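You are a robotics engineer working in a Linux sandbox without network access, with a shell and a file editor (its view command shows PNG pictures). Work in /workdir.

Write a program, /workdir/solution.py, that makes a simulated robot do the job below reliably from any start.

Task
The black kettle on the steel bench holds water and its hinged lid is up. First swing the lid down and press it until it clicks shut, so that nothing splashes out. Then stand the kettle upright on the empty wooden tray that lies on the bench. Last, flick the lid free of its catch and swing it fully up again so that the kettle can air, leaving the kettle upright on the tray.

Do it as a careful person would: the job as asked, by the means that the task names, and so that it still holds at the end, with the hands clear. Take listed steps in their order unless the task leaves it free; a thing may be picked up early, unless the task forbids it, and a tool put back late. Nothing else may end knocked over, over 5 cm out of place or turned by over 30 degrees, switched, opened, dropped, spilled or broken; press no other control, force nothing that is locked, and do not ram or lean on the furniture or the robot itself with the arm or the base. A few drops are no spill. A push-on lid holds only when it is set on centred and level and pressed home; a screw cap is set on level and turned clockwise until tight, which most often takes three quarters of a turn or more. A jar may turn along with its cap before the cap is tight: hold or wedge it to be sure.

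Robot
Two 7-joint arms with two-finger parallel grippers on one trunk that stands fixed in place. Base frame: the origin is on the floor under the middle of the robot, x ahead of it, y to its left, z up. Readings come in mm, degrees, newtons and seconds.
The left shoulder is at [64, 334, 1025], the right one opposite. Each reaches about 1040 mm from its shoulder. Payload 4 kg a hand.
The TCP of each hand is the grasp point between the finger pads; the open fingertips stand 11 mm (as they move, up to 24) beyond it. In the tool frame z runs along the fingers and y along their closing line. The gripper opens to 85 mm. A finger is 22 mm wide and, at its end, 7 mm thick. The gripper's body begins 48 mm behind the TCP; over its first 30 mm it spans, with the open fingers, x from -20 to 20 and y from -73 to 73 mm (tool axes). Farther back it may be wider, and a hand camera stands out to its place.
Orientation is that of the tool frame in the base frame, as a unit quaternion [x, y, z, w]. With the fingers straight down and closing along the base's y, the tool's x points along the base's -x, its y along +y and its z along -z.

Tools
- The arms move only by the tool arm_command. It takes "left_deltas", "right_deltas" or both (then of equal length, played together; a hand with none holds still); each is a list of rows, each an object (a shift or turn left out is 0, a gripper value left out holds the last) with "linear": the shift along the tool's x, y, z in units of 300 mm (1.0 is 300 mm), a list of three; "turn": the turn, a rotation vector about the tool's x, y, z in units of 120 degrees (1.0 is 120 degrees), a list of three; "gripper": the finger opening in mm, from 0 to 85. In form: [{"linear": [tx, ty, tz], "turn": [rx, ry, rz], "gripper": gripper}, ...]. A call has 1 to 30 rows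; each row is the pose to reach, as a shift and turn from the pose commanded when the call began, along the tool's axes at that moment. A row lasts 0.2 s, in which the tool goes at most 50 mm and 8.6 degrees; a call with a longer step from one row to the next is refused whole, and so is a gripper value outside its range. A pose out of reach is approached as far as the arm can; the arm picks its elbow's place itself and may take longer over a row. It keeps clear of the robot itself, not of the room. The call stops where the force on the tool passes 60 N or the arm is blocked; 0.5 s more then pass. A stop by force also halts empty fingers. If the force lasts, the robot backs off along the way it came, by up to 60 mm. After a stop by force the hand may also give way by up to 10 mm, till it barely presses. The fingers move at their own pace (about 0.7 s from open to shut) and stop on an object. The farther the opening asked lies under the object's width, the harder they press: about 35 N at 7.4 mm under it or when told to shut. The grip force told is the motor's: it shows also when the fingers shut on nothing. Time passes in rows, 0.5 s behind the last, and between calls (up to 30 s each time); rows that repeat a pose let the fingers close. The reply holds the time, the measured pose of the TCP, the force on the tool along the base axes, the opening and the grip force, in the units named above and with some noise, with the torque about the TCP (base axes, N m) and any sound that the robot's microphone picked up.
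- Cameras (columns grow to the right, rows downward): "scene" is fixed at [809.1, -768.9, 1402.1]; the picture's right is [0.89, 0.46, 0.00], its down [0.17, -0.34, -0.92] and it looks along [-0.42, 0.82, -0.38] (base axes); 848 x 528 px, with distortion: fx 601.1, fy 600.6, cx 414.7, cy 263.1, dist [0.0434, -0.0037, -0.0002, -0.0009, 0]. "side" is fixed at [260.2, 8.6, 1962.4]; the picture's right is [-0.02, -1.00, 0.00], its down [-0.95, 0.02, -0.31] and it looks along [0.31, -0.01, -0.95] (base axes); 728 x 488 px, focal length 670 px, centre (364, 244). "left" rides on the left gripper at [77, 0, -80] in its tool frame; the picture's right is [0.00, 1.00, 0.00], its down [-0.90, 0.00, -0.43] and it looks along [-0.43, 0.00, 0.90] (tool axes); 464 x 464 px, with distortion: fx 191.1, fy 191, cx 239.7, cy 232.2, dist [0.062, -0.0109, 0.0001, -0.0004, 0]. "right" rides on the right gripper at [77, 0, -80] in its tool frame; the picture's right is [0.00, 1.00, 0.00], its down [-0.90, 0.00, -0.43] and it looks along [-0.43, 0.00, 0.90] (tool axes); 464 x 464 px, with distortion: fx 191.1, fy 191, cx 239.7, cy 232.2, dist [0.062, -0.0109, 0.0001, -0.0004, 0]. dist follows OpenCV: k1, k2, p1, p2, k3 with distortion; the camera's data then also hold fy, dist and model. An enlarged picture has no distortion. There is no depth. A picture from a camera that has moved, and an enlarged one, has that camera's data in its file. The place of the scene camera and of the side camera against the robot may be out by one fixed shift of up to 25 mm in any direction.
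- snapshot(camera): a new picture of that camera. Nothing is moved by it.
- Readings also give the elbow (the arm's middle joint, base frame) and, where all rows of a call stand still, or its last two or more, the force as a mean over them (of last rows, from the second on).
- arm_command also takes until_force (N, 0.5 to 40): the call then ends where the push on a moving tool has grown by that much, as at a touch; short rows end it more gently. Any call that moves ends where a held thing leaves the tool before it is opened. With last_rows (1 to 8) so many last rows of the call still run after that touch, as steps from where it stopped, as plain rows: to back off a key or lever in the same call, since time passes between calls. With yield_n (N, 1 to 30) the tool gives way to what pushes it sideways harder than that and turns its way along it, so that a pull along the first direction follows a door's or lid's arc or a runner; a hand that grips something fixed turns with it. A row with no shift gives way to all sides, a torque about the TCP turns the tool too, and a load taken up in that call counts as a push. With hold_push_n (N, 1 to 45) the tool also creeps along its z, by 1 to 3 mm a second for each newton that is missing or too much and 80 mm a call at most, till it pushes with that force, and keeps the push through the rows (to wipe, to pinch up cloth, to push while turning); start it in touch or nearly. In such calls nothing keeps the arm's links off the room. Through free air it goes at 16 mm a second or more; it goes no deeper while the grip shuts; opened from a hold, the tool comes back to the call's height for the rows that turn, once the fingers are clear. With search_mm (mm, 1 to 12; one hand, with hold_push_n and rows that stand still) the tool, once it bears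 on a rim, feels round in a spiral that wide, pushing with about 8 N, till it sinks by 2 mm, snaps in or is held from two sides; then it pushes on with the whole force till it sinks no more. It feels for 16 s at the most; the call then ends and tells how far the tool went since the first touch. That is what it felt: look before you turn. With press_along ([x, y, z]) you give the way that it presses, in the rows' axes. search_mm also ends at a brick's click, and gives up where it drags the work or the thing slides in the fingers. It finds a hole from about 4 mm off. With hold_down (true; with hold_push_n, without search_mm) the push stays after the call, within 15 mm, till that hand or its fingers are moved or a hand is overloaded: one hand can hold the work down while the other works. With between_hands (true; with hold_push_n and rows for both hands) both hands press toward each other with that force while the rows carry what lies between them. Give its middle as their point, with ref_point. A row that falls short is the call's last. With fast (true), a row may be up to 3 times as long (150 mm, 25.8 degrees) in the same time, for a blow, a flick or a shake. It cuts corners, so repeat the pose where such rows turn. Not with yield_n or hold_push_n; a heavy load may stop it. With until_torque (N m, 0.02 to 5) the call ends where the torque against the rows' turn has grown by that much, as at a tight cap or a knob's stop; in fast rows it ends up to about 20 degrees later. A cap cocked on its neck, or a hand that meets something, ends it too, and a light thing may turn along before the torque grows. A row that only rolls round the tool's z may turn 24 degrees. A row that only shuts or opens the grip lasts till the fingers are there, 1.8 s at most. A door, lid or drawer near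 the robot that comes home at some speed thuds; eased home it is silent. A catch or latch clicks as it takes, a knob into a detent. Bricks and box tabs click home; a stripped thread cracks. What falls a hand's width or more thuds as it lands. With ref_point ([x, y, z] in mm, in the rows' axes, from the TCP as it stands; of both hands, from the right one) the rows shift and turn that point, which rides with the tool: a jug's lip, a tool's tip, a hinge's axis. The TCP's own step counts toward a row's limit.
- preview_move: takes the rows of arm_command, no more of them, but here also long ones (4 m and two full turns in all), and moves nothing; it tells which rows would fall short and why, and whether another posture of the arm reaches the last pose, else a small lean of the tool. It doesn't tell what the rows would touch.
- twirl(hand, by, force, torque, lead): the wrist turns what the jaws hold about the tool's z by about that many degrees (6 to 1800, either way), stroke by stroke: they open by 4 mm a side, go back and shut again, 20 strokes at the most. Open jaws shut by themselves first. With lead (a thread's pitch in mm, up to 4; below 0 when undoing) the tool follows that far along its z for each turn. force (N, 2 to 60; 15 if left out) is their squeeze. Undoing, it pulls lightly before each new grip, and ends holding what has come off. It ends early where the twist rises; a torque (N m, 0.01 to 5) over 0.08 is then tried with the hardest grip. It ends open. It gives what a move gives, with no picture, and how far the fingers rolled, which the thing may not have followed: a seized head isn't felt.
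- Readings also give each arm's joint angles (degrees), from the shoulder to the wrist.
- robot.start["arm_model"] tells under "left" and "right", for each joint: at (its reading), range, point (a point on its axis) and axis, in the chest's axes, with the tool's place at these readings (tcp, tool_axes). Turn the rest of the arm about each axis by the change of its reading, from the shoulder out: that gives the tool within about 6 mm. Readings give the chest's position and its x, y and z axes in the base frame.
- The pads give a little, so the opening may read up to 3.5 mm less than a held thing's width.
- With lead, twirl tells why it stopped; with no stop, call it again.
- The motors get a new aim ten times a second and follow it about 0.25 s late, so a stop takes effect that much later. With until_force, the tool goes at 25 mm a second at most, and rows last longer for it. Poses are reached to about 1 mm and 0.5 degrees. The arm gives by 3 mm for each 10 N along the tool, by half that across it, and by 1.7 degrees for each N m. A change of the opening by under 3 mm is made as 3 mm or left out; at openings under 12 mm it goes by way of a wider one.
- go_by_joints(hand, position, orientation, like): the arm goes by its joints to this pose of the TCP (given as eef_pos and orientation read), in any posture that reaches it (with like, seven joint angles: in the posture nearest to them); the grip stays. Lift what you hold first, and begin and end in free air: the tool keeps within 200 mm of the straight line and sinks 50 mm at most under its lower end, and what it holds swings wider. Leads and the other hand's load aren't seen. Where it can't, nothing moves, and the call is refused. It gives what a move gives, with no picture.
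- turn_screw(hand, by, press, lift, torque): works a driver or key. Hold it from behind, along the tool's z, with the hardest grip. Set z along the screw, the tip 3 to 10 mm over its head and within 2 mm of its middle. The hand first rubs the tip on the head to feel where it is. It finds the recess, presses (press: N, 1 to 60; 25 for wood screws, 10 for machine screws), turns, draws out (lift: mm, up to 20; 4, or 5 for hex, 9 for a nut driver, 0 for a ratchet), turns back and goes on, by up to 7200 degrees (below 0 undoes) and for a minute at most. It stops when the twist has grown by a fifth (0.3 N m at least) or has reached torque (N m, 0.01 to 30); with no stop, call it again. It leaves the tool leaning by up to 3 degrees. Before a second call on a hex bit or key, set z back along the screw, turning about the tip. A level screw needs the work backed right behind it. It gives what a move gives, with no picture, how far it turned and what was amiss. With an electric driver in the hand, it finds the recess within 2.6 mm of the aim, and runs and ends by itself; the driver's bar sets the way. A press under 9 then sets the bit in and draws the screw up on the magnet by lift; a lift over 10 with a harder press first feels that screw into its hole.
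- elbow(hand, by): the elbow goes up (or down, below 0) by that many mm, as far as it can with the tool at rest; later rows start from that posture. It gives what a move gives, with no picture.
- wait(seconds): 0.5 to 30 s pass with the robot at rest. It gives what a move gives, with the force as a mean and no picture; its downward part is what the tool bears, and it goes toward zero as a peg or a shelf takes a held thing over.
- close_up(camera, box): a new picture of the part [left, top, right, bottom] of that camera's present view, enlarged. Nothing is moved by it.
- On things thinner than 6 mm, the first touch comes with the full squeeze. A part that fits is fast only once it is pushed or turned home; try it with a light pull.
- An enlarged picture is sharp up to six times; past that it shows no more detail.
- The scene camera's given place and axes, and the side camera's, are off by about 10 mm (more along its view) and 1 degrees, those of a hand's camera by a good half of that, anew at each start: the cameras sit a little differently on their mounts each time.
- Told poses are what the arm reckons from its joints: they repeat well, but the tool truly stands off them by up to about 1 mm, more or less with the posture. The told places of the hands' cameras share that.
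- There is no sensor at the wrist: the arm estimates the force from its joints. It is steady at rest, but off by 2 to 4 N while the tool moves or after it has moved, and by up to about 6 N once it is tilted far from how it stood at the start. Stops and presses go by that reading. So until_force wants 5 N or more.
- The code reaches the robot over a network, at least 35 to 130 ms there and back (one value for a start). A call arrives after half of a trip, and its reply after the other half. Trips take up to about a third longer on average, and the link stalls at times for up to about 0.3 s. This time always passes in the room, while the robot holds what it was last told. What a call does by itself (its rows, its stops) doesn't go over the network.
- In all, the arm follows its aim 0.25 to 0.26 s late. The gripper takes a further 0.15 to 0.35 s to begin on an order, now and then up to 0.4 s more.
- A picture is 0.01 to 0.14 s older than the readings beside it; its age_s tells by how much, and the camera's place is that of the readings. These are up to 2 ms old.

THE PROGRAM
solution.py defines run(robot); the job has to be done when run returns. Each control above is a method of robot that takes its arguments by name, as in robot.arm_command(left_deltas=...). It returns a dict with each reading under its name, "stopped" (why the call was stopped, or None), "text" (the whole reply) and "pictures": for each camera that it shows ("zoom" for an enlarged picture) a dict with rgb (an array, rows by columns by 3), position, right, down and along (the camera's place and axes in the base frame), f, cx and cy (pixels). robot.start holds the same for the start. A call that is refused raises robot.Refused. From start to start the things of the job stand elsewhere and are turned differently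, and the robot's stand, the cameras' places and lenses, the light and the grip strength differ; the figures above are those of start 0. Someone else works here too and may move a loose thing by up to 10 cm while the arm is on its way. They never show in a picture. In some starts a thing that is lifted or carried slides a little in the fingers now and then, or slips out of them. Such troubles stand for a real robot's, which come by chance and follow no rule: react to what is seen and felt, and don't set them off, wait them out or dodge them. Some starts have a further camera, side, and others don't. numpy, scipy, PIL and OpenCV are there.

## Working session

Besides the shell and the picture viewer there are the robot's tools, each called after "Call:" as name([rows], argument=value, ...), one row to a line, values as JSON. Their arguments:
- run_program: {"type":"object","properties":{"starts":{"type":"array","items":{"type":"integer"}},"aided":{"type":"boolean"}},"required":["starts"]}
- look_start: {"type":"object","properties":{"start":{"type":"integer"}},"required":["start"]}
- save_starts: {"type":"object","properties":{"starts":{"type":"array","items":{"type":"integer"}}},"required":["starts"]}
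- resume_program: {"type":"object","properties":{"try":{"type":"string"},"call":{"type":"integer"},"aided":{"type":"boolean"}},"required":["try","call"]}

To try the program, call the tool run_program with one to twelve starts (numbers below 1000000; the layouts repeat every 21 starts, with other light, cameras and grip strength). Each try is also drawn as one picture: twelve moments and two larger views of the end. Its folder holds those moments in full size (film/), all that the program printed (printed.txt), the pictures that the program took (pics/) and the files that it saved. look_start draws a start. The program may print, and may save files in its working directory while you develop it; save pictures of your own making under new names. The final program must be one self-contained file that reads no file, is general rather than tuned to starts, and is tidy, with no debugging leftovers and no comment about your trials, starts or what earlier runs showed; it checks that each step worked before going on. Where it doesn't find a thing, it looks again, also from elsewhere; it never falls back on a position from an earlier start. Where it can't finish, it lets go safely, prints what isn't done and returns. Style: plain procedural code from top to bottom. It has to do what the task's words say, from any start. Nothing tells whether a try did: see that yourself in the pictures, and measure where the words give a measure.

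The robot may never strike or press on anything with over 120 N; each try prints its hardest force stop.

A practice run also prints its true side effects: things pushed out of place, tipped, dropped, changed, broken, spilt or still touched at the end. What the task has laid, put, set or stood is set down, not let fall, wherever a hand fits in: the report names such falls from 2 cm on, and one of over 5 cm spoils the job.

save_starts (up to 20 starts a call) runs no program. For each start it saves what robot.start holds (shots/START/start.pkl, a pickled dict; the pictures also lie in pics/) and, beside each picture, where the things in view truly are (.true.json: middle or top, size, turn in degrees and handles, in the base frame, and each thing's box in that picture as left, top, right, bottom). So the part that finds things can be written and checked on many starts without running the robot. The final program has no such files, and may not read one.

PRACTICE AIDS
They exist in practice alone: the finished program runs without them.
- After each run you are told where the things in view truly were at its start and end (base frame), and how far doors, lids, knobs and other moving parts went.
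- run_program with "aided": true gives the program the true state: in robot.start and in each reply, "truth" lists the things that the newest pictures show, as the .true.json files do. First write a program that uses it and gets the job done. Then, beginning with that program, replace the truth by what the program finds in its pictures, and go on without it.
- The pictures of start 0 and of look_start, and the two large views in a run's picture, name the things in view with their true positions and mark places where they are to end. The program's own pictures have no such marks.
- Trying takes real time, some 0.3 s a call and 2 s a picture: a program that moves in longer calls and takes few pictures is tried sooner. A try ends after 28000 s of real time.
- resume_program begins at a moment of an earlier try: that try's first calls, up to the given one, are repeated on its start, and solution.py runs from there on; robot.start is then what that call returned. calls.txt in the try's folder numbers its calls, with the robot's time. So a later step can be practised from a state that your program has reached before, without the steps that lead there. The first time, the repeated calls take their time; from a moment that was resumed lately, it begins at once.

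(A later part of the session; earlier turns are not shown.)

```bash
cd /workdir; cat src/d_sight.py src/e_find.py
```

```text
# ---------------------------------------------------------------- shapes

def ring(radius, z, count=48):
    angles = (np.arange(count) + 0.5) * 2 * np.pi / count
    return np.column_stack([radius * np.cos(angles), radius * np.sin(angles), np.full(count, float(z))])


def kettle_parts(lid):
    """A shape is a list of convex parts, each with its name and its corners."""
    body = np.vstack([ring(77.2, 0), ring(78.5, 2.5), ring(69.6, 100), ring(58.2, 193)])
    spout = np.array([[x, side * y, z] for side in (1, -1)
                      for x, y, z in ((-77, 3, 193), (-74, 8, 193), (-55, 26, 193), (-64, 0, 145))])
    switch = applied(turn("z", SWITCH_SIDE), np.array([[x, y, z] for x in (98, 122) for y in (-11, 11) for z in (18, 24)]))
    slices = [applied(shift(x, 0, z) @ turn("y", 90 + bend), ring(11.3, 0, 16)) for x, z, bend in (
        (60, 175.5, 0), (92.6, 179, 0), (108.4, 174.8, 30), (120, 163.3, 60), (124.1, 147.5, 90),
        (124.1, 66.8, 90), (120.6, 54, 120), (111.2, 44.5, 150), (98.3, 41, 180), (70, 34.6, 180))]
    disc = np.vstack([np.maximum(ring(radius, z) - [60, 0, 0], [-cut, -radius, z]) for radius, z, cut in (
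        (52.4, -7.6, 96.3), (58.5, -1.6, 102.6), (58.5, 1.2, 102.6), (29, 7.5, 102.6))])
    knob = np.vstack([ring(9, 17.6, 16), ring(12, 20.6, 16), ring(12, 24.2, 16), ring(8, 27.2, 16)]) - [KNOB_REACH, 0, 0]
    stem = np.vstack([ring(5, 0, 8), ring(5, 18, 8)]) - [KNOB_REACH, 0, 0]
    return ([("body", corners) for corners in (body, spout, switch)]
            + [("handle", np.vstack(pair)) for pair in zip(slices, slices[1:])]
            + [("lid", applied(lid_frame(lid), corners)) for corners in (disc, knob, stem)])


def tray_parts():
    corners = ring(20, TRAY_RIM - 2, 24)
    return [("rim", corners + np.sign(corners) * [TRAY_SIZE[0] / 2 - 20, TRAY_SIZE[1] / 2 - 20, 0])]


def kettle_balls(kettle, lid):
    balls = np.array([[0, 0, 35, 90], [0, 0, 105, 80], [0, 0, 170, 76], [108, 0, 65, 45], [108, 0, 150, 45],
                      [*applied(lid_frame(lid), np.array([-60, 0, 0])), 68]], float)
    return np.column_stack([applied(kettle, balls[:, :3]), balls[:, 3]])


def finger_balls(gap):
    ahead = 13 * (1 - (gap / 85) ** 2)
    return np.array([[0, side * y, z, radius] for side in (1, -1) for y, z, radius in
                     ((gap / 2 + 4, ahead + 2, 16), (gap / 2 + 7, ahead - 16, 19), (gap / 2 + 14, ahead - 36, 24),
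                      (gap / 4 + 32, -56, 28))])


# ---------------------------------------------------------------- pictures

def robot_balls(world, hands=HANDS):
    """Balls (x, y, z, radius) that cover the arms as they stand."""
    balls = []
    for hand in hands:
        middles, radii = arm_balls(world["arms"][hand], joints_of(world, hand)[None])
        fingers = finger_balls(gap_of(world, hand))
        balls += [np.column_stack([middles[0], radii]),
                  np.column_stack([applied(tcp(world, hand), fingers[:, :3]), fingers[:, 3]])]
    return np.vstack(balls)


def look(world, hand, middle=None, radius=0.0):
    """A picture from a hand's camera: of all that it sees, or enlarged round a point."""
    lens = world["lenses"][hand]
    size = lens["rgb"].shape[0]
    half, centre = size / 2, np.full(2, size / 2)
    if middle is not None:
        local = applied(np.linalg.inv(tcp(world, hand) @ lens["in_tool"]), np.asarray(middle))
        if local[2] > radius:
            half = min(half, lens["f"] * radius * np.linalg.norm(local) / local[2] ** 2)
            centre = np.clip(local[:2] / local[2] * lens["f"] + [lens["cx"], lens["cy"]], half, size - half)
    box = [int(value) for value in (*(centre - half), *(centre + half))]
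    picture = note(world, world["robot"].close_up(camera=hand, box=box))["pictures"]["zoom"]
    colours = cv2.GaussianBlur(picture["rgb"].astype(np.float32), (0, 0), 0.9)
    brown = (colours[..., 0] - colours[..., 2]) * 100 / (np.median(colours) + 1)
    return {"camera": camera_pose(picture) @ world["mounts"][hand], "f": picture["f"], "balls": robot_balls(world),
            "centre": np.array([picture["cx"], picture["cy"]]),
            "kettle": colours.mean(axis=2), "tray": -brown}


def camera_pose(picture):
    axes = np.column_stack([picture["right"], picture["down"], picture["along"]])
    return pose_of(picture["position"], Rotation.from_matrix(axes).as_matrix())


def remounted(views, mount):
    return [{**view, "camera": view["camera"] @ mount} for view in views]


def projected(view, points):
    """Pixels and depths of points."""
    local = (points - view["camera"][:3, 3]) @ view["camera"][:3, :3]
    depth = np.maximum(local[..., 2], 1.0)
    return local[..., :2] / depth[..., None] * view["f"] + view["centre"], depth


def sampled(image, pixels):
    """The image's values at a table of pixels."""
    if not pixels.size:
        return np.zeros(pixels.shape[:2])
    pixels = pixels.astype(np.float32)
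    return cv2.remap(image, pixels[..., 0], pixels[..., 1], cv2.INTER_LINEAR, borderMode=cv2.BORDER_REPLICATE)


def unhidden(eye, points, balls):
    """Which points have none of the balls between them and the eye."""
    rays = points - eye
    lengths = np.linalg.norm(rays, axis=-1)
    free = np.ones(lengths.shape, bool)
    for *middle, radius in balls:
        towards = middle - eye
        if towards @ towards > (radius + 8) ** 2:
            abreast = rays @ towards / lengths
            along = np.clip(abreast, 0, lengths)
            free &= towards @ towards + along * (along - 2 * abreast) > radius ** 2
    return free


def in_sight(view, points):
    pixels, depth = projected(view, points)
    inside = (pixels > 4).all(axis=-1) & (pixels < np.array(view["kettle"].shape[::-1]) - 5).all(axis=-1)
    seen = inside & (depth > 30)
    seen[seen] = unhidden(view["camera"][:3, 3], points[seen], view["balls"])
    return seen


# ---------------------------------------------------------------- outlines

def outline(view, parts, pose):
    """The visible outline of a shape: its points (own frame), outward normals (picture) and part names."""
    cover = np.zeros(view["kettle"].shape, np.uint8)
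    points, normals, names = [], [], []
    for name, corners in parts:
        pixels, depth = projected(view, applied(pose, corners))
        corners, pixels, depth = corners[depth > 15], pixels[depth > 15], depth[depth > 15]
        if len(corners) < 3:
            continue
        hull = cv2.convexHull(pixels.astype(np.float32), returnPoints=False)[:, 0]
        cv2.fillConvexPoly(cover, np.round(16 * pixels[hull]).astype(np.int32), 1, shift=4)
        ahead = np.roll(hull, -1)
        sides = pixels[ahead] - pixels[hull]
        lengths = np.linalg.norm(sides, axis=1) + 1e-9
        marks = np.r_[0, np.cumsum(lengths * (depth[hull] + depth[ahead]) / 2 / view["f"])]
        side, share = np.divmod(np.interp(np.arange(1.5, marks[-1], 3), marks, np.arange(len(marks))), 1)
        side = side.astype(int)
        points.append(corners[hull[side]] + share[:, None] * (corners[ahead] - corners[hull])[side])
        normals.append(sides[side, ::-1] * [1, -1] / lengths[side, None])
        names += [name] * len(side)
    if not names:
        return np.zeros((0, 3)), np.zeros((0, 2)), np.array([], str)
    points, normals, names = np.vstack(points), np.vstack(normals), np.array(names)
    pixels, _ = projected(view, applied(pose, points))
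    free = sampled(cover, (pixels + 2.5 * normals)[None])[0] == 0
    free[free] = in_sight(view, applied(pose, points[free]))
    return points[free], normals[free], names[free]


def darker_inside(image, pixels, outward):
    """A score for outline pixels: above zero where the image is darker inside than outside."""
    return np.clip(sampled(image, pixels + outward) - sampled(image, pixels - outward), -6, 18) - 6


def slide_outline(view, thing, parts, pose, reach):
    """Slide the outline as a whole over the picture, by up to reach (mm), to where it fits best."""
    points, normals, _ = outline(view, parts, pose)
    pixels, depth = projected(view, applied(pose, points))
    scale = view["f"] / depth
    steps = np.arange(-reach, reach + 1, 4.0)
    tries = pixels + np.stack(np.meshgrid(steps, steps), axis=-1).reshape(-1, 1, 2) * scale[:, None]
    scores = darker_inside(view[thing], tries[:, ::2], 4 * (scale[:, None] * normals)[::2]).sum(axis=1)
    return {"points": points, "normals": normals, "scale": scale, "pixels": tries[scores.argmax()],
            "clear": np.ones(len(points), bool), "score": scores.max()}


def edges_near(view, thing, parts, pose, reach):
    """For each point of the outline, the clearest edge within reach (mm) that is darker inside."""
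    points, normals, names = outline(view, parts, pose)
    pixels, depth = projected(view, applied(pose, points))
    scale = view["f"] / depth
    offsets = np.linspace(-reach, reach, 41)
    line = pixels[:, None] + offsets[:, None] * (scale[:, None] * normals)[:, None]
    rise = sampled(view[thing], line + normals[:, None]) - sampled(view[thing], line - normals[:, None])
    best = (rise * np.exp(-0.5 * (offsets / reach) ** 2)).argmax(axis=1)
    return {"points": points, "normals": normals, "names": names, "scale": scale, "off": offsets[best],
            "pixels": line[np.arange(len(best)), best], "clear": rise[np.arange(len(best)), best] > FAINTEST_EDGE}


def fit(views, thing, parts, pose, sway, reaches, mount_sway=(0,) * 6):
    """Shift a shape till its outline lies on the edges in the views.

    sway tells how far it may be off along and about the base axes. With mount_sway, the
    views' camera is set right as well. Gives the pose and the change of the camera's mount.
    """
    def tried(x):
        change = x * np.r_[sway, mount_sway]
        return shift(*pose[:3, 3]) @ nudge(change[:6]) @ pose_of(rotation=pose[:3, :3]), nudge(change[6:])

    def misses(x):
        placed, mount = tried(x)
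        gaps = [((projected(view, applied(placed, edge["points"]))[0] - edge["pixels"]) * edge["normals"]).sum(axis=1)
                / edge["scale"] for view, edge in zip(remounted(views, mount), edges)]
        return np.concatenate(gaps)[np.concatenate([edge["clear"] for edge in edges])]

    x = np.zeros(12)
    for reach in reaches:
        placed, mount = tried(x)
        match = slide_outline if reach > 10 else edges_near
        edges = [match(view, thing, parts, placed, reach) for view in remounted(views, mount)]
        now = misses(x)
        slopes = np.column_stack([(misses(x + 0.001 * unit) - now) / 0.001 for unit in np.eye(12)])
        for _ in range(5):
            weighted = slopes.T * 0.2 / (1 + (4 * now / reach) ** 2)
            step = -np.linalg.solve(weighted @ slopes + np.eye(12), weighted @ now + x)
            x, now = x + step, now + slopes @ step
    return tried(x)


def agreement(views, thing, parts, pose):
    """The share of a shape's outline that lies on edges, and its length in mm. Views may disagree a little."""
    hits = []
    for view in views:
        eased = fit([view], thing, parts, pose, EASED, (5, 3))[0] if len(views) > 1 else pose
        edge = edges_near(view, thing, parts, eased, 6)
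        hits += list(edge["clear"] & (np.abs(edge["off"]) < 1.2 + 1 / edge["scale"]))
    return sum(hits) / max(1, len(hits)), 3 * len(hits)


# ---------------------------------------------------------------- searching pictures

def bench_grid(step):
    return np.stack(np.meshgrid(np.arange(240, 1040, step), np.arange(-720, 720, step), indexing="ij"), axis=-1)


def best_three(score, places):
    """The numbers of the three best places that lie well apart."""
    numbers = []
    for _ in range(3):
        numbers.append(score.argmax())
        score = np.where(np.linalg.norm(places - places[numbers[-1]], axis=1) < 70, -np.inf, score)
    return numbers


def kettle_spots(views, height):
    """The places on the bench where a kettle's cone would stand out darkest."""
    places = bench_grid(8.0).reshape(-1, 2)
    angles, heights = np.array([(side * 90, z) for side in (1, -1) for z in range(15, 190, 28)]
                               + [(a, 0) for a in range(-60, 61, 20)] + [(a, 194) for a in range(120, 241, 30)]).T
    score = np.zeros(len(places))
    for view in views:
        towards = view["camera"][:2, 3] - places
        around = np.arctan2(towards[:, 1], towards[:, 0])[:, None] + np.radians(angles)
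        outward = np.stack([np.cos(around), np.sin(around), 0 * around], axis=-1) * (79 - 0.1 * heights[:, None])
        axis = np.column_stack([places, np.full(len(places), height)])[:, None] + heights[:, None] * UP
        inside, outside = (sampled(view["kettle"], projected(view, axis + share * outward)[0]) for share in (0.8, 1.22))
        contrast = np.clip((outside - inside) / (outside + inside + 10), -0.1, 0.3)
        score += (contrast * in_sight(view, axis + outward)).mean(axis=1)
    return [shift(*places[i], height) for i in best_three(score, places)]


def best_turn(views, parts, spot):
    """The pose, turned about the spot's upright axis, in which the kettle's outline fits best."""
    return max((spot @ turn("z", yaw) for yaw in range(0, 360, 8)), key=lambda pose: sum(
        slide_outline(view, "kettle", parts, pose, 28)["score"] for view in views[::1 + len(views) // 3]))


def search_kettle(views, spot, sway, mount_sway=(0,) * 6):
    """The kettle's pose near a spot, the lid's angle and the change of the camera's mount."""
    found = []
    for lid in (0, LID_UP):
        parts = kettle_parts(lid)
        pose, mount = fit(views, "kettle", parts, best_turn(views, parts, spot), sway, (32, 12, 8, 6, 4), mount_sway)
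        found.append((support(remounted(views, mount), "kettle", parts, pose), pose, mount))
    _, pose, mount = max(found, key=lambda one: one[0])
    lid = lid_angle(remounted(views, mount), pose, LID_UP)
    pose, change = fit(remounted(views, mount), "kettle", kettle_parts(lid), pose, sway, (6, 4, 3), mount_sway)
    return pose, lid, mount @ change


def lid_angle(views, pose, expected):
    """In which of its resting places the lid is; where the views hardly tell, the expected one."""
    return max((0, LID_UP, LID_STOP),
               key=lambda lid: support(views, "kettle", kettle_parts(lid), pose) + 60 * (lid == expected))


def support(views, thing, parts, pose):
    """The length of outline that lies on edges, less the length that does not."""
    share, length = agreement(views, thing, parts, pose)
    return (2 * share - 1) * length


def tray_spots(views, height):
    """The poses at which a rectangle of the tray's size stands out brownest from the bench."""
    step = 5.0
    grid = bench_grid(step)
    points = np.concatenate([grid, np.full((*grid.shape[:2], 1), height + TRAY_RIM)], axis=-1)
    plan, count = np.zeros(grid.shape[:2]), np.zeros(grid.shape[:2])
    for view in views:
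        seen = in_sight(view, points)
        tone = sampled(view["tray"], projected(view, points)[0])
        if seen.any():
            plan += seen * np.interp(np.median(tone[seen]) - tone, [0, 25, 90, 130], [0, 1, 1, 0])
            count += seen
    plan /= np.maximum(count, 1)
    offsets = np.stack(np.meshgrid(*[np.arange(-240, 241, step)] * 2, indexing="ij"), axis=-1)
    yaws, scores = np.arange(0, 180, 4), []
    for yaw in yaws:
        beyond = (np.abs(offsets @ turn("z", yaw)[:2, :2]) - np.divide(TRAY_SIZE, 2)).max(axis=-1)
        inside, around = (beyond < 0) & (beyond > -40), (beyond > 0) & (beyond < 25)
        kernel = inside / inside.sum() - around / around.sum()
        scores.append(cv2.filter2D(plan, -1, kernel, borderType=cv2.BORDER_CONSTANT).ravel())
    places, yaws = grid.reshape(-1, 2), yaws[np.argmax(scores, axis=0)]
    return [standing(*places[i], height, yaws[i]) for i in best_three(np.max(scores, axis=0), places)]


# ---------------------------------------------------------------- finding the things

def middle_of(world):
    return applied(world["kettle"], np.array([20.0, 0, 150 if world["lid"] else 115]))


def floor_at(world, position):
    """The height of what a kettle stands on at that place."""
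    inside = "tray" in world and (on_tray(world, position) < np.divide(TRAY_SIZE, 2) - 60).all()
    return BENCH_HEIGHT + TRAY_FLOOR * inside


def upright(world, pose):
    """The pose of a kettle that stands flat at this place."""
    return standing(*pose[:2, 3], floor_at(world, pose[:3, 3]), yaw_of(pose))


def settled(world, views, lid, guess):
    """The pose of a kettle at rest: it stands flat, unless it clearly leans on the tray's rim."""
    parts = kettle_parts(lid)
    flat, _ = fit(views, "kettle", parts, upright(world, guess), SLID, (6, 4, 3))
    if len(views) < 2 or "tray" not in world:
        return flat
    leaning, _ = fit(views, "kettle", parts, shift(z=8) @ flat, TIPPED, (24, 10, 8, 6, 4, 3))
    better = support(views, "kettle", parts, leaning) - support(views, "kettle", parts, flat)
    print("DEV lean", round(better), _err(leaning))
    return leaning if better > 400 and 4.2 < tilt_of(leaning) < 18 else flat


def tour(world, hand, middle, radius, pattern, cost_of):
    """Enlarged pictures of a point from close by; the hand ends high up. None are taken if it cannot get there."""
    choice = get_ready(world, plan_views(world, hand, middle, pattern, cost_of))
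    views = []
    if choice:
        for stop in range(len(pattern)):
            move(world, hand, choice["way"][1 + 3 * stop:4 + 3 * stop])
            views.append(look(world, hand, middle, radius))
        move(world, hand, choice["way"][-1:])
    return views


def lookouts(world):
    """Put the hands in one place after another to overlook the bench; yields the hands to look with."""
    for hand in HANDS:
        rest(world, hand)
    yield HANDS
    yield HANDS
    for hand, y in (("right", -250), ("left", 250), ("right", 0), ("left", -100)):
        middle = np.array([620, y, BENCH_HEIGHT + 200])
        if get_ready(world, plan_views(world, hand, middle, [(0, 0)], lambda azimuth, elevation: -0.3 * elevation)):
            yield (hand,)
        rest(world, hand)


def fits_well(views, lid, pose):
    share, length = agreement(views, "kettle", kettle_parts(lid), pose)
    return share > 0.58 and length > 250


def find_kettle(world):
    """Search the bench for the kettle and see how its lid stands."""
    for hands in lookouts(world):
        for spot in kettle_spots([look(world, hand) for hand in hands], BENCH_HEIGHT):
            spot[2, 3] = floor_at(world, spot[:3, 3])
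            views = [look(world, hand, spot[:3, 3] + 150 * UP, 220) for hand in hands]
            for some in [views] + [[view] for view in views[::-1] if len(views) > 1]:
                pose, lid, _ = search_kettle(some, spot, SLID)
                pose = settled(world, some, lid, pose)
                if fits_well(some, lid, pose):
                    world.update(kettle=pose, lid=lid)
                    return
    raise Trouble("no upright kettle is to be seen")


def refit_kettle(views, lid, guess, sway):
    """The kettle's pose near a guess; where it may have slid, it may also have been turned right round."""
    parts = kettle_parts(lid)
    guesses = [(guess, (6, 4, 3), 0), (guess, (24, 8, 6, 4, 3), 20)]
    if sway == SLID:
        guesses.append((best_turn(views, parts, guess), (24, 8, 6, 4, 3), 100))
    found = [(fit(views, "kettle", parts, pose, sway, reaches)[0], doubt) for pose, reaches, doubt in guesses]
    return max(found, key=lambda one: support(views, "kettle", parts, one[0]) - one[1])[0]


def check_kettle(world, sway, near_hand=None):
    """Look whether the kettle is about where it is thought to be, and if so, where exactly.

    The camera of a hand that is near has the last word.
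    """
    views = [look(world, hand, middle_of(world), 200) for hand in HANDS]
    pose = refit_kettle(views, world["lid"], world["kettle"], sway)
    if not fits_well(views, world["lid"], pose):
        return False
    if near_hand:
        pose, _ = fit([views[HANDS.index(near_hand)]], "kettle", kettle_parts(world["lid"]), pose, STILL, (4, 3))
        print("DEV near", _err(pose))
    world["kettle"] = pose
    return True


def take_stock(world):
    """Rest both arms and see where the kettle stands and how its lid does."""
    for hand in HANDS:
        rest(world, hand)
    views = [look(world, hand, middle_of(world), 200) for hand in HANDS]
    pose = refit_kettle(views, world["lid"], upright(world, world["kettle"]), SLID)
    lid = lid_angle(views, pose, world["lid"])
    pose = settled(world, views, lid, pose)
    if fits_well(views, lid, pose):
        world.update(kettle=pose, lid=lid)
    else:
        find_kettle(world)


def beside_kettle(world, view):
    """The view, without what the kettle hides."""
    return {**view, "balls": np.vstack([view["balls"], kettle_balls(world["kettle"], world["lid"])])}


def check_tray(world, hands, guess):
    """Look with the nearest of these hands whether the tray lies about there, and if so, where exactly."""
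    nearest = min(hands, key=lambda hand: apart(tcp(world, hand), guess)[0])
    views = [beside_kettle(world, look(world, nearest, guess[:3, 3], 250))]
    pose, _ = fit(views, "tray", tray_parts(), guess, SLID, (28, 12, 8, 5, 3))
    share, length = agreement(views, "tray", tray_parts(), pose)
    print("DEV tray", round(share, 2), length)
    if share < 0.75 or length < 400:
        return False
    world["tray"] = pose
    return True


def search_tray(world, hands):
    """Look for the tray where it was last seen, then wherever these hands' cameras see; True if it is found."""
    if "tray" in world and check_tray(world, hands, world["tray"]):
        return True
    views = [beside_kettle(world, look(world, hand)) for hand in hands]
    return any(check_tray(world, hands, spot) for spot in tray_spots(views, BENCH_HEIGHT))


def find_tray(world):
    if not any(search_tray(world, hands) for hands in lookouts(world)):
        raise Trouble("no tray is to be seen")


def calibrate(world, hand):
    """Learn how a hand's camera sits on its mount, from views of the kettle with the wrist rolled."""
    for attempt in range(4):
        spot = shift(*world["kettle"][:3, 3])
        side = 180 + 90 * attempt
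        views = tour(world, hand, spot[:3, 3] + 150 * UP, 230, [(-90, 22), (-30, -22), (30, 22), (90, -22)],
                     lambda azimuth, elevation: 0.1 * abs(elevation - 47) + 0.05 * attempt * abs(wrapped(azimuth - side)))
        if views:
            pose, lid, mount = search_kettle(views, spot, (30, 30, 1.5, 0, 0, 10), (7, 7, 7, 0.6, 0.6, 0.6))
            if all(fits_well([view], lid, pose) for view in remounted(views, mount)):
                world["mounts"][hand] = world["mounts"][hand] @ mount
                world.update(kettle=standing(*pose[:2, 3], spot[2, 3], yaw_of(pose)), lid=lid)
                return
        find_kettle(world)
    raise Trouble(f"the {hand} camera gets no clear view of the kettle")
```

```bash
cd /workdir; cat dev/spy.py dev/chaos.py dev/sum.sh; grep DEV runs/023_start16/printed.txt | cut -c1-220; ls runs/023_start16
```

```text
import pickle, sys
np.set_printoptions(precision=1,suppress=True,linewidth=200)
import builtins
_LOGF=[]
def print(*a,**k):
    if not _LOGF: _LOGF.append(open('log.txt','w'))
    builtins.print(*a,file=_LOGF[0],flush=True)
    if str(a[0]).startswith(('Done','Not done')): builtins.print(*a)
TR={}; LOG=[]; LAST={'n':0}
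_note=note
def note(world,reply):
    LAST['n']+=1
    for t in reply.get('truth') or []:
        o=TR.get(t['name'])
        if t['name']=='wood tray': t['centre']=t['top']; t['tilt']=0
        if o and t['name'] in('kettle','wood tray') and np.abs(np.array(o['centre'])-t['centre']).max()>3 and (t['name']!='kettle' or not world.get('hold')): print('   TRUTH',LAST['n'],t['name'],o['centre'],o['yaw'],'->',t['centre'],t['yaw'],t['tilt'])
        TR[t['name']]=t
    LAST['reply']=reply
    ex=[x for x in reply['text'].split('\n') if not x.startswith(('left_','right_','chest','t:','right joints','left joints','taken','every row','stops so far')) and 'times;' not in x]
    if ex: print('   >>',LAST['n'],reply.get('t'),[x[:130] for x in ex])
    return _note(world,reply)
def _err(P):
    if 'kettle' not in TR: return f"at {P[:3,3]} {yaw_of(P):.0f} tilt {np.degrees(np.arccos(min(1,P[2,2]))):.1f}"
    k=TR['kettle']
    return f"err {applied(P,np.array([31.5,0,98]))-k['centre']} {wrapped(yaw_of(P)-k['yaw']):.1f} tilt {np.degrees(np.arccos(min(1,P[2,2]))):.0f}/{k['tilt']} lid {TR['kettle lid']['now']}"
_look=look
def look(world,hand,*a):
    v=_look(world,hand,*a)
    LOG.append(dict(tag=sys._getframe(1).f_code.co_name,n=LAST['n'],hand=hand,pic=dict(LAST['reply']['pictures']['zoom']),balls=v['balls'],truth=dict(TR),tool=tcp(world,hand),mount=world['mounts'][hand],kettle=world['kettle'],lid=world['lid'],tray=world.get('tray')))
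    return v
_fw=fits_well
def fits_well(views,lid,pose,*a):
    thing='kettle'; parts=kettle_parts(lid)
    ok=_fw(views,lid,pose,*a); s,l=agreement(views,thing,parts,pose)
    LOG[-1]['fit']=pose
    who=sys._getframe(1).f_code.co_name
    if who!='<genexpr>' or not ok: print(f"  {LAST['n']} {who[:5]} {LOG[-1]['hand'][0] if len(views)==1 else 'b'} {'ok' if ok else 'BAD'} {s:.2f}/{l} {_err(pose)}")
    return ok
_ft=check_tray
def check_tray(world,views,guess):
    ok=_ft(world,views,guess); T=world.get('tray',guess)
    print(f"  {LAST['n']} tray {LOG[-1]['hand'][0]} {ok}",(T[:2,3]-TR['wood tray']['top'][:2]) if 'wood tray' in TR else T[:2,3])
    return ok
_run=run
def run(robot):
    try: _run(robot)
    finally:
        print('END',{k:(v.get('centre'),v.get('now'),v.get('tilt')) for k,v in TR.items() if k in('kettle','kettle lid','wood tray')})
        pickle.dump(LOG,open('log.pkl','wb'))


MODES={(487,271):'tip',(502,160):'tip',(574,262):'drop2',(587,151):'drop3',(575,195):'slant 0 45',(632,157):'slant -45 0',(524,306):'slant -45 25',(561,162):'slant 25 45',(678,358):'slant -25 45'}
ST={'n':0}
def mode():
    if 'mode' not in ST and 'wood tray' in TR:
        t=TR['wood tray']['top']; ST['mode']=MODES.get((round(t[0]),round(t[1])),''); print('DEV carry MODE',ST['mode'])
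    return ST.get('mode','')
def once(k):
    if k in ST: return False
    ST[k]=1; print('DEV carry CHAOS',k); return True
_pl=plan_lid
def plan_lid(world,end):
    if mode()=='tip' and world['lid'] and not end: return []
    return _pl(world,end)
_nm=next_moves
def next_moves(world,a):
    if mode().startswith('slant') and once('slant'):
        l,s=map(int,mode().split()[1:])
        G=[top_grip(l,k*s,f) for k in(1,-1) for f in(0,180)]
        C=[c for c in plan_turn(world) if any(np.allclose(c['grip'],g) for g in G)]
        C.sort(key=lambda c:c['cost']-0.2*min(abs(c['spin']),90)); ST['K']=world['kettle']
        print('DEV turn from',world['kettle'][:2,3],yaw_of(world['kettle']))
        yield turn_round,C
    yield from _nm(world,a)
_wt=watch_tray
def watch_tray(world,hand):
    r=_wt(world,hand)
    if mode()=='rim' and once('rim'): world['tray']=world['tray']@shift(0,35)
    if mode()=='rim2' and once('rim'): world['tray']=world['tray']@shift(0,-95)
    return r
_hw=hangs_well
def hangs_well(world):
    ST['n']+=1
    if mode()=='drop%d'%ST['n'] and once('drop'): set_fingers(world,world['hold']['hand'],85); set_fingers(world,world['hold']['hand'],42)
    return _hw(world)
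#!/bin/bash
# short view of a run's logs
for d in /workdir/runs/$1_*; do echo "== $(basename $d)"; grep -hE "TRUTH|BAD|ABORT|DEV (turn|carry|refused|not ready|handle gap|load|reach failed|swing gap|shut|top gap)|stopped|out of reach|thud|Done|Not done|tray . False" $d/log.txt | grep -vE "changed by as much|find_ b BAD" | cut -c1-${2:-150}; done
calls.txt
film
film.png
log.pkl
log.txt
pics
printed.txt
solution.py
```

```bash
cd /workdir; for n in 16 2; do echo == $n; sed -n '/DEV carry [lr]/,$p' runs/023_start$n/log.txt | cut -c1-230; done; cat runs/023_start2/printed.txt | tail -20
```

```text
== 16
DEV carry right 20 18.0 [ 0.   0.9 -0.3] [574.5 264.2 856. ]
  71 check b ok 0.88/1371 err [0.5 2.2 0. ] 0.3 tilt 0/0 lid -0.0
  74 check b ok 0.92/1695 err [0.8 1.5 0. ] 0.9 tilt 0/0 lid -0.0
  77 check b ok 0.87/1983 err [0.9 0.1 0. ] 0.4 tilt 0/0 lid -0.0
DEV near err [ 0.1 -0.6  0. ] 0.6 tilt 0/0 lid -0.0
  80 check b ok 0.87/1539 err [1.1 0.1 0. ] 0.3 tilt 0/0 lid -0.0
DEV near err [ 0.2 -0.9  0. ] 0.5 tilt 0/0 lid -0.0
DEV handle gap 48.1 11.9
  87 check b ok 0.82/1155 err [ 0.5  0.6 -0.3] -0.2 tilt 1/1 lid -0.0
DEV load 16.3 gap 50.0 True [6.9 1.6] z 42 strain [56.5]
DEV carry CHAOS drop
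  93 check b BAD 0.33/1206 err [-16.5  23.4  13.5] 29.4 tilt 3/19 lid -0.0
DEV load 2.2 gap 46.8 False [0. 0.] z 43 strain [56.1]
DEV ABORT
DEV down 1.4
   TRUTH 96 kettle [664.0, -93.0, 969.0] -104.0 -> [620.0, -125.0, 979.0] -119.0 22
   TRUTH 97 kettle [620.0, -125.0, 979.0] -119.0 -> [542.0, -180.0, 948.0] -154.0 0
DEV swung right [-1.8  0.1 -2.1  0.1  0.1 -0.2 -0.2]
DEV lean -24 err [ 69.4 109.7  -2.3] 49.1 tilt 2/0 lid -0.0
  101 take_ b BAD 0.29/1869 err [ 69.7 113.    0. ] 48.6 tilt 0/0 lid -0.0
DEV lean 3 err [ 0.5  2.5 -0.3] 0.0 tilt 0/0 lid -0.0
  105 find_ b ok 0.90/2343 err [0.5 2.3 0. ] -0.0 tilt 0/0 lid -0.0
DEV tray 1.0 990
  106 tray l True [0.5 2.1]
DEV swung left [ 0.1 -0.9  1.3 -0.1  3.9  1.3 -4.4]
DEV carry left 80 17.1 [ 0.   0.9 -0.3] [574.5 264.1 856. ]
  112 check b ok 0.89/1299 err [-0.1  2.   0. ] 0.0 tilt 0/0 lid -0.0
  115 check b ok 0.88/1491 err [0.1 1.9 0. ] -0.2 tilt 0/0 lid -0.0
  118 check b ok 0.87/1935 err [0.2 2.2 0. ] -0.0 tilt 0/0 lid -0.0
DEV near err [1.6 1.8 0. ] 0.1 tilt 0/0 lid -0.0
  121 check b ok 0.91/1560 err [0.3 2.2 0. ] -0.2 tilt 0/0 lid -0.0
DEV near err [1.8 1.9 0. ] -0.1 tilt 0/0 lid -0.0
DEV handle gap 48.3 15.4
  128 check b ok 0.89/1197 err [-0.4  1.9  0.2] 0.3 tilt 1/0 lid -0.0
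DEV load 13.5 gap 49.6 True [6.  1.6] z 45 strain [71.6]
  132 check b ok 0.93/1002 err [-1.   1.6  1.4] 0.4 tilt 0/1 lid -0.0
DEV load 12.5 gap 49.6 True [2.5 1.2] z 47 strain [78.2]
  136 check b ok 0.87/996 err [-1.3  0.4  1.6] -0.2 tilt 0/1 lid -0.0
DEV load 8.6 gap 49.6 True [0.9 0.4] z 47 strain [71.5]
DEV ABORT
DEV down 8.7
DEV down 11.2
DEV down 10.7
DEV down 10.6
DEV down 10.1
DEV down 9.2
DEV down 10.6
DEV down 11.4
DEV down 9.5
DEV down 8.6
DEV down 8.1
DEV down 9.3
DEV down 9.3
DEV down 8.5
DEV down 7.5
DEV down 9.4
DEV down 5.5
DEV down -0.4
DEV swung left [-2.5 -0.1 -3.2  0.3  0.6 -0.7 -0.3]
DEV lean 9 err [-0.7  2.7  0.7] 0.1 tilt 1/0 lid -0.0
  178 take_ b ok 0.87/1854 err [-0.8  2.5  0. ] 0.3 tilt 0/0 lid -0.0
DEV tray 1.0 582
  179 tray l True [0.3 2. ]
DEV swung right [ 1.5 -0.5  4.  -0.6 -3.1 -0.5  1.2]
DEV lid right 5.2 [-0.2  0.6 -0.7]
  185 check b ok 0.74/1545 err [0.6 1.1 0. ] 0.1 tilt 0/0 lid -0.0
  188 check b ok 0.75/1539 err [0.5 1.  0. ] 0.1 tilt 0/0 lid -0.0
  191 check b ok 0.75/1533 err [0.5 1.  0. ] 0.1 tilt 0/0 lid -0.0
DEV near err [ 0.7 -1.2  0. ] 0.2 tilt 0/0 lid -0.0
  194 check b ok 0.77/1209 err [0.3 1.  0. ] 0.3 tilt 0/0 lid -0.0
DEV near err [ 0.2 -0.4  0. ] 0.7 tilt 0/0 lid -0.0
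DEV knob gap 23.9 7.7
DEV swung right [-2.9  0.2 -4.  -0.3  0.8 -0.5 -0.9]
DEV lean 12 err [-0.5  1.9  1. ] 0.0 tilt 1/0 lid 81.9
  204 take_ b ok 0.86/2163 err [-0.5  2.3  0. ] 0.2 tilt 0/0 lid 81.9
DEV tray 1.0 582
  205 tray l True [0.4 2. ]
Done: the kettle stands on the tray with its lid up.
END {'kettle lid': ([592.0, 213.0, 1112.0], 81.9, None), 'kettle': ([586.0, 234.0, 954.0], None, 0), 'wood tray': ([574.0, 262.0, 856.0], None, 0)}
== 2
DEV carry left 0 10.9 [ 0.   0.9 -0.3] [585.6 153.7 856. ]
  73 check b ok 0.81/1518 err [1.5 1.4 0. ] -0.0 tilt 0/0 lid -0.0
  76 check b ok 0.86/1779 err [1.4 1.2 0. ] -0.1 tilt 0/0 lid -0.0
  79 check b ok 0.82/2226 err [0.8 0.9 0. ] -0.2 tilt 0/0 lid -0.0
DEV near err [-0.1  0.9  0. ] -0.0 tilt 0/0 lid -0.0
  82 check b ok 0.85/1683 err [1.1 1.1 0. ] -0.2 tilt 0/0 lid -0.0
DEV near err [0.1 0.5 0. ] -0.3 tilt 0/0 lid -0.0
DEV handle gap 46.7 22.6
  89 check b ok 0.84/1293 err [2.5 1.1 1.4] 0.3 tilt 2/3 lid -0.0
DEV load 15.1 gap 46.7 True [2.2 0.5] z 52 strain [81.9]
  93 check b ok 0.84/1398 err [2.3 0.7 0.7] 0.7 tilt 0/1 lid -0.0
DEV load 14.7 gap 46.7 True [3.6 1.3] z 47 strain [61.7]
DEV carry CHAOS drop
  99 check b ok 0.80/1455 err [ 1.8  0.  -0.2] 2.1 tilt 4/4 lid -0.0
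DEV load 9.9 gap 48.4 True [14.9  5.2] z 25 strain [67.5]
DEV ABORT
DEV down 10.0
DEV down 8.9
DEV down 9.3
DEV down 9.1
DEV down 9.8
DEV down 9.9
DEV down 8.6
DEV down 8.2
DEV down 4.3
DEV down 4.6
DEV down 2.6
   TRUTH 122 kettle [550.0, 149.0, 955.0] 170.0 -> [543.0, 191.0, 967.0] 155.0 8
   TRUTH 122 wood tray [587.0, 151.0, 856.0] 22.0 -> [577.0, 166.0, 856.0] 18.0 0
   TRUTH 123 kettle [543.0, 191.0, 967.0] 155.0 -> [538.0, 199.0, 1132.0] 156.0 13
   TRUTH 124 kettle [538.0, 199.0, 1132.0] 156.0 -> [430.0, 444.0, 948.0] -164.0 0
   >> 124 182.7 ['heard: thud']
DEV swung left [-0.4 -0.2 -0.5  0.4 -0.1 -0.4  0.1]
DEV lean 105 err [ 156.4 -340.8    2.5] 91.4 tilt 4/0 lid -0.0
  127 take_ b BAD 0.20/1800 err [ 153.1 -339.5    6. ] 89.7 tilt 0/0 lid -0.0
DEV lean 78 err [2.  2.2 0.9] -0.4 tilt 0/0 lid -0.0
  131 find_ b ok 0.86/2259 err [2.1 2.4 0. ] -0.5 tilt 0/0 lid -0.0
DEV tray 1.0 774
  132 tray l True [-1.7  3.7]
DEV swung left [-0.   0.  -0.   0.1  0.2 -0.2 -0.2]
DEV carry left 0 15.0 [ 0.   0.9 -0.3] [575.3 169.7 856. ]
  138 check b ok 0.81/1791 err [1.8 2.4 0. ] -1.3 tilt 0/0 lid -0.0
  141 check b ok 0.83/2034 err [1.7 1.5 0. ] -0.5 tilt 0/0 lid -0.0
  144 check b ok 0.85/2502 err [1.6 1.3 0. ] -0.9 tilt 0/0 lid -0.0
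DEV near err [0.1 0.7 0. ] -0.8 tilt 0/0 lid -0.0
  147 check b ok 0.85/1983 err [1.9 1.4 0. ] -0.0 tilt 0/0 lid -0.0
DEV near err [0.8 0.3 0. ] -0.2 tilt 0/0 lid -0.0
DEV handle gap 47.6 20.2
  154 check b ok 0.85/1485 err [1.9 0.7 2.4] 0.3 tilt 2/2 lid -0.0
DEV load 15.9 gap 47.6 True [2.7 0.4] z 52 strain [84.5]
  158 check b ok 0.89/1542 err [2.2 1.2 2.2] 0.7 tilt 0/0 lid -0.0
DEV load 15.3 gap 47.6 True [1.4 0.5] z 45 strain [58.4]
  162 check b ok 0.87/1488 err [1.3 0.3 1.8] -0.4 tilt 0/0 lid -0.0
DEV load 16.1 gap 47.6 True [1.1 0.2] z 46 strain [46.]
DEV tray 1.0 513
  163 tray r True [4.2 2.2]
  166 check b ok 0.86/1482 err [1.4 0.4 1.9] -0.3 tilt 0/0 lid -0.0
DEV load 16.1 gap 47.6 True [0.2 0.1] z 46 strain [46.]
DEV down -5.7
DEV swung left [-0.6 -0.1 -0.7  0.3  0.1 -0.3  0.1]
DEV lean 72 err [ 1.2  2.2 -0.4] -1.1 tilt 1/0 lid -0.0
  176 take_ b ok 0.83/2499 err [1.4 2.2 0. ] -1.2 tilt 0/0 lid -0.0
DEV tray 0.94 534
  177 tray l True [-1.5  3.9]
DEV swung right [ 0.1 -0.6  1.6  0.1 -1.9 -0.   1. ]
DEV lid right 4.2 [-0.2 -0.8 -0.5]
  183 check b ok 0.75/1491 err [-0.6  2.   0. ] -0.7 tilt 0/0 lid -0.0
  186 check b ok 0.76/1587 err [-0.6  1.8  0. ] -0.7 tilt 0/0 lid -0.0
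  189 check b ok 0.78/1632 err [-0.6  1.8  0. ] -0.7 tilt 0/0 lid -0.0
DEV near err [-0.2  0.8  0. ] -0.9 tilt 0/0 lid -0.0
  192 check b ok 0.75/1497 err [-0.5  2.4  0. ] -0.7 tilt 0/0 lid -0.0
DEV near err [2.  1.2 0. ] -0.7 tilt 0/0 lid -0.0
DEV knob gap 23.5 13.1
DEV swung right [-1.6  0.2 -2.  -0.1  0.3 -0.1  0. ]
DEV lean -84 err [ 1.4  1.4 -0. ] -0.9 tilt 1/0 lid 82.0
  202 take_ b ok 0.88/2922 err [1.5 1.6 0. ] -1.2 tilt 0/0 lid 82.0
DEV tray 0.94 534
  203 tray l True [-1.6  3.7]
Done: the kettle stands on the tray with its lid up.
END {'kettle lid': ([528.0, 153.0, 1112.0], 82.0, None), 'kettle': ([549.0, 160.0, 954.0], None, 0), 'wood tray': ([577.0, 166.0, 856.0], None, 0)}
Done: the kettle stands on the tray with its lid up.
```

```bash
cd /workdir; cat dev/v1.py; ls dev; grep -h "DEV load" runs/02[01]_*/log.txt | awk '{print $3}' | sort -n | head -12 | tr '\n' ' '; echo; grep -h "DEV down" runs/02[01]_*/log.txt | awk '{print $3}' | sort -n | tr '\n' ' '
```

```text
exec(open('/workdir/dev/lib.py').read())
ims=[]
for a in sys.argv[1:]:
    run,ns=a.split(':'); L=pickle.load(open(f'/workdir/runs/{run}/log.pkl','rb'))
    for n in map(int,ns.split(',')):
        i=[k for k,l in enumerate(L) if l['n']==n][0]; l=L[i]; v=toview(l,l['mount'])
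        P=next((m['fit'] for m in L[i:i+4] if 'fit' in m),l['kettle'])
        sh=[('kettle',kettle_parts(l['lid']),P)]
        if 'tray' in l['tag'] and l['tray'] is not None: sh=[('tray',tray_parts(),l['tray'])]
        im=draw(v,sh,mask=True); cv2.putText(im,f'{run} {n}',(5,15),0,0.5,(255,255,0),1); ims.append(im)
sheet(ims,min(3,len(ims)))
base.py
chaos.py
collect.py
e1.py
e2.py
e3.py
e4.py
feas.py
feas2.py
kin.py
lib.py
mk.sh
q1.py
q10.py
q11.py
q2.py
q3.py
q4.py
q5.py
q6.py
q7.py
q8.py
q9.py
refit.py
shapefit.py
spy.py
sum.sh
t1.py
t2.py
t3.py
t4.py
t5.py
t6.py
t7.py
t8.py
v1.py
v2.py
x1.py
x2.py
x3.py
12.6 12.6 12.8 13.1 13.1 13.2 13.4 13.7 13.8 13.8 13.9 14.0 
-1.9 -1.7 -1.0 -1.0 -0.9 -0.7 0.3 0.5 0.6 0.7 0.8 0.9 1.3 1.7 1.9 2.0 3.1 3.1 3.6 3.6 4.1 4.4 4.5 4.5 4.5 4.8 4.8 4.9 5.0 5.5 5.6 5.7 5.8 6.0 6.2 6.7 6.8 7.2 7.7 7.7 8.0 8.6 9.4 10.3 11.2 11.3 11.3 11.4 12.3 13.4 13.9 14.0 
```

```bash
cd /workdir; cat dev/lib.py; for d in runs/02[01]_*; do echo $(basename $d) $(grep -h "DEV load" $d/log.txt | awk '{print $3 "/" $7 $8 $9}' | tr '\n' ' ') ' | ' $(grep -h "DEV down" $d/log.txt | awk '{print $3}' | tr '\n' ' '); done
```

```text
import pickle,json,glob,time,sys,os
exec(''.join(open('/workdir/src/'+f).read() for f in sorted(os.listdir('/workdir/src')) if f.endswith('.py')))
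np.set_printoptions(precision=1,suppress=True,linewidth=200)
def truth(s):
    T={}
    for f in glob.glob(f'/workdir/shots/{s%21}/pics/*.true.json'):
        for t in json.load(open(f))['things']: T[t['name']]=t
    k=T['kettle']; w=T['wood tray']
    return standing(*k['centre'][:2],850,k['yaw'])@shift(-31.5),standing(*w['top'][:2],850,w['yaw'])
def mkworld(s):
    d=pickle.load(open(f'/workdir/shots/{s}/start.pkl','rb')); K,T=truth(s)
    w=dict(arms={h:read_arm(d,h) for h in HANDS},reading=dict(d),bench=850,kettle=K,tray=T,lid=75,mounts={h:np.eye(4) for h in HANDS},start=d)
    for h in HANDS: w['reading'][h+'_joint angles']=list(REST_POSTURE)
    return w
_mk=mkworld
def mkworld(s):
    w=_mk(s); d=pickle.load(open(f'/workdir/shots/{s}/start.pkl','rb'))
    w['lenses']={h:{**d['pictures'][h],'in_tool':np.linalg.inv(tcp({'reading':d},h))@camera_pose(d['pictures'][h])} for h in HANDS}
    return w
def toview(l,mount=np.eye(4)):
    class R:
        def close_up(s,**k): return {'text':'','pictures':{'zoom':l['pic']}}
    global robot_balls
    rb=robot_balls; robot_balls=lambda w:l['balls']
    v=look({'robot':R(),'clicks':0,'lenses':{l['hand']:{'rgb':l['pic']['rgb']}},'mounts':{l['hand']:mount}},l['hand']); robot_balls=rb
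    v['rgb']=l['pic']['rgb']; return v
def ltruth(l):
    k=l['truth']['kettle']; w=l['truth']['wood tray']
    return standing(*k['centre'][:2],k['foot_top_z'][0],k['yaw'])@shift(-31.5),standing(*w['top'][:2],850,w['yaw']),l['truth']['kettle lid']['now']
def draw(v,shapes=(),mask=False,sc=1):
    im=(255*(v['rgb']/255)**0.7).astype(np.uint8)
    if mask:
        g=np.stack(np.meshgrid(np.arange(464),np.arange(464)),-1); ray=np.concatenate([(g-v['centre'])/v['f'],np.ones((464,464,1))],-1)*300
        m=~unhidden(v['camera'][:3,3],applied(v['camera'],ray),v['balls']); im[m,2]=im[m,2]//2+80
    im=cv2.resize(im,None,fx=sc,fy=sc)
    for thing,parts,pose in shapes:
        e=edges_near(v,thing,parts,pose,6); px=projected(v,applied(pose,e['points']))[0]; hit=e['clear']&(np.abs(e['off'])<1.2+1/e['scale'])
        for q,h in zip(px,hit): cv2.circle(im,(int((q[0]+.5)*sc),int((q[1]+.5)*sc)),1,(0,255,0) if h else (255,0,0),-1)
    return im
def sheet(ims,cols,name='/workdir/pics/z.png'):
    ims=list(ims)+[0*ims[0]]*(-len(ims)%cols)
    cv2.imwrite(name,np.vstack([np.hstack(ims[i:i+cols]) for i in range(0,len(ims),cols)])[...,::-1])
020_start13 13.4/[3.30.6]z 16.3/[1.10.7]z 15.9/[1.91.4]z 16.6/[3.11.1]z 17.0/[2.10.7]z 16.4/[1.70.6]z 16.3/[0.10.1]z  |  14.0 4.8 0.5 11.2 5.8 3.1
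020_start17 14.5/[5.60.8]z 14.5/[5.1.6]z 12.6/[6.32.3]z 12.6/[0.10.1]z  |  11.3 5.5 -1.0
020_start18 15.6/[3.30.7]z 16.8/[1.80.9]z 15.0/[7.2.6]z 15.1/[0.30.1]z  |  11.4 6.2 -0.9
020_start19 14.5/[10.43.4]z 14.5/[5.21.6]z 15.0/[3.91.5]z 15.0/[0.50.3]z  |  6.0 4.5 0.9
020_start20 14.8/[3.51.] 14.3/[1.20.4]z 16.7/[2.90.6]z 16.6/[0.30.1]z  |  8.0 3.1
020_start25 15.1/[2.31.3]z 16.1/[9.72.] 14.7/[3.21.1]z 14.8/[0.30.1]z  |  4.5 -0.7
020_start33 16.3/[2.50.8]z 14.0/[1.10.4]z 15.6/[4.1.]z 15.7/[0.20.1]z  |  7.7 3.6
020_start35 14.4/[7.61.7]z 13.9/[1.80.9]z 13.1/[1.0.6]z 13.1/[0.30.2]z  |  9.4 4.9 1.3
021_start21 16.6/[8.42.] 15.4/[4.11.2]z 14.7/[2.90.7]z 14.3/[0.30.2]z  |  7.2 1.7
021_start22 16.1/[4.91.8]z 14.4/[4.83.] 17.8/[1.40.6]z 17.7/[0.20.1]z  |  13.4 8.6 6.7 5.0 2.0
021_start23 12.8/[4.61.2]z 13.8/[2.30.7]z 14.7/[0.90.6]z 14.6/[0.30.2]z  |  1.9
021_start24 15.4/[2.21.2]z 14.3/[3.31.] 13.8/[0.50.7]z 13.7/[2.80.9]z  |  4.5 0.6
021_start26 14.1/[3.91.] 14.1/[2.60.9]z 14.1/[3.40.7]z 14.1/[0.40.1]z  |  0.8
021_start27 16.9/[8.41.8]z 17.2/[4.91.7]z 14.4/[0.90.2]z 14.5/[0.40.1]z  |  4.1 0.3
021_start28 14.4/[17.44.] 15.1/[10.84.1]z 14.5/[4.72.2]z 14.5/[3.71.4]z  |  10.3 7.7 -1.7
021_start29 17.1/[4.71.5]z 18.9/[3.91.7]z 15.4/[2.70.9]z 15.4/[0.30.1]z  |  12.3 6.8 3.6
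021_start30 16.4/[3.31.1]z 15.4/[3.92.2]z 13.2/[1.80.7]z 15.0/[9.12.4]z 14.6/[5.81.5]z 16.1/[2.20.9]z 16.1/[0.50.1]z  |  4.4 -1.0 5.6 11.3 4.8 0.7
021_start38 14.2/[6.50.4]z 14.1/[3.10.7]z 15.1/[0.90.7]z 15.6/[0.80.2]z  |  13.9 5.7 -1.9
```

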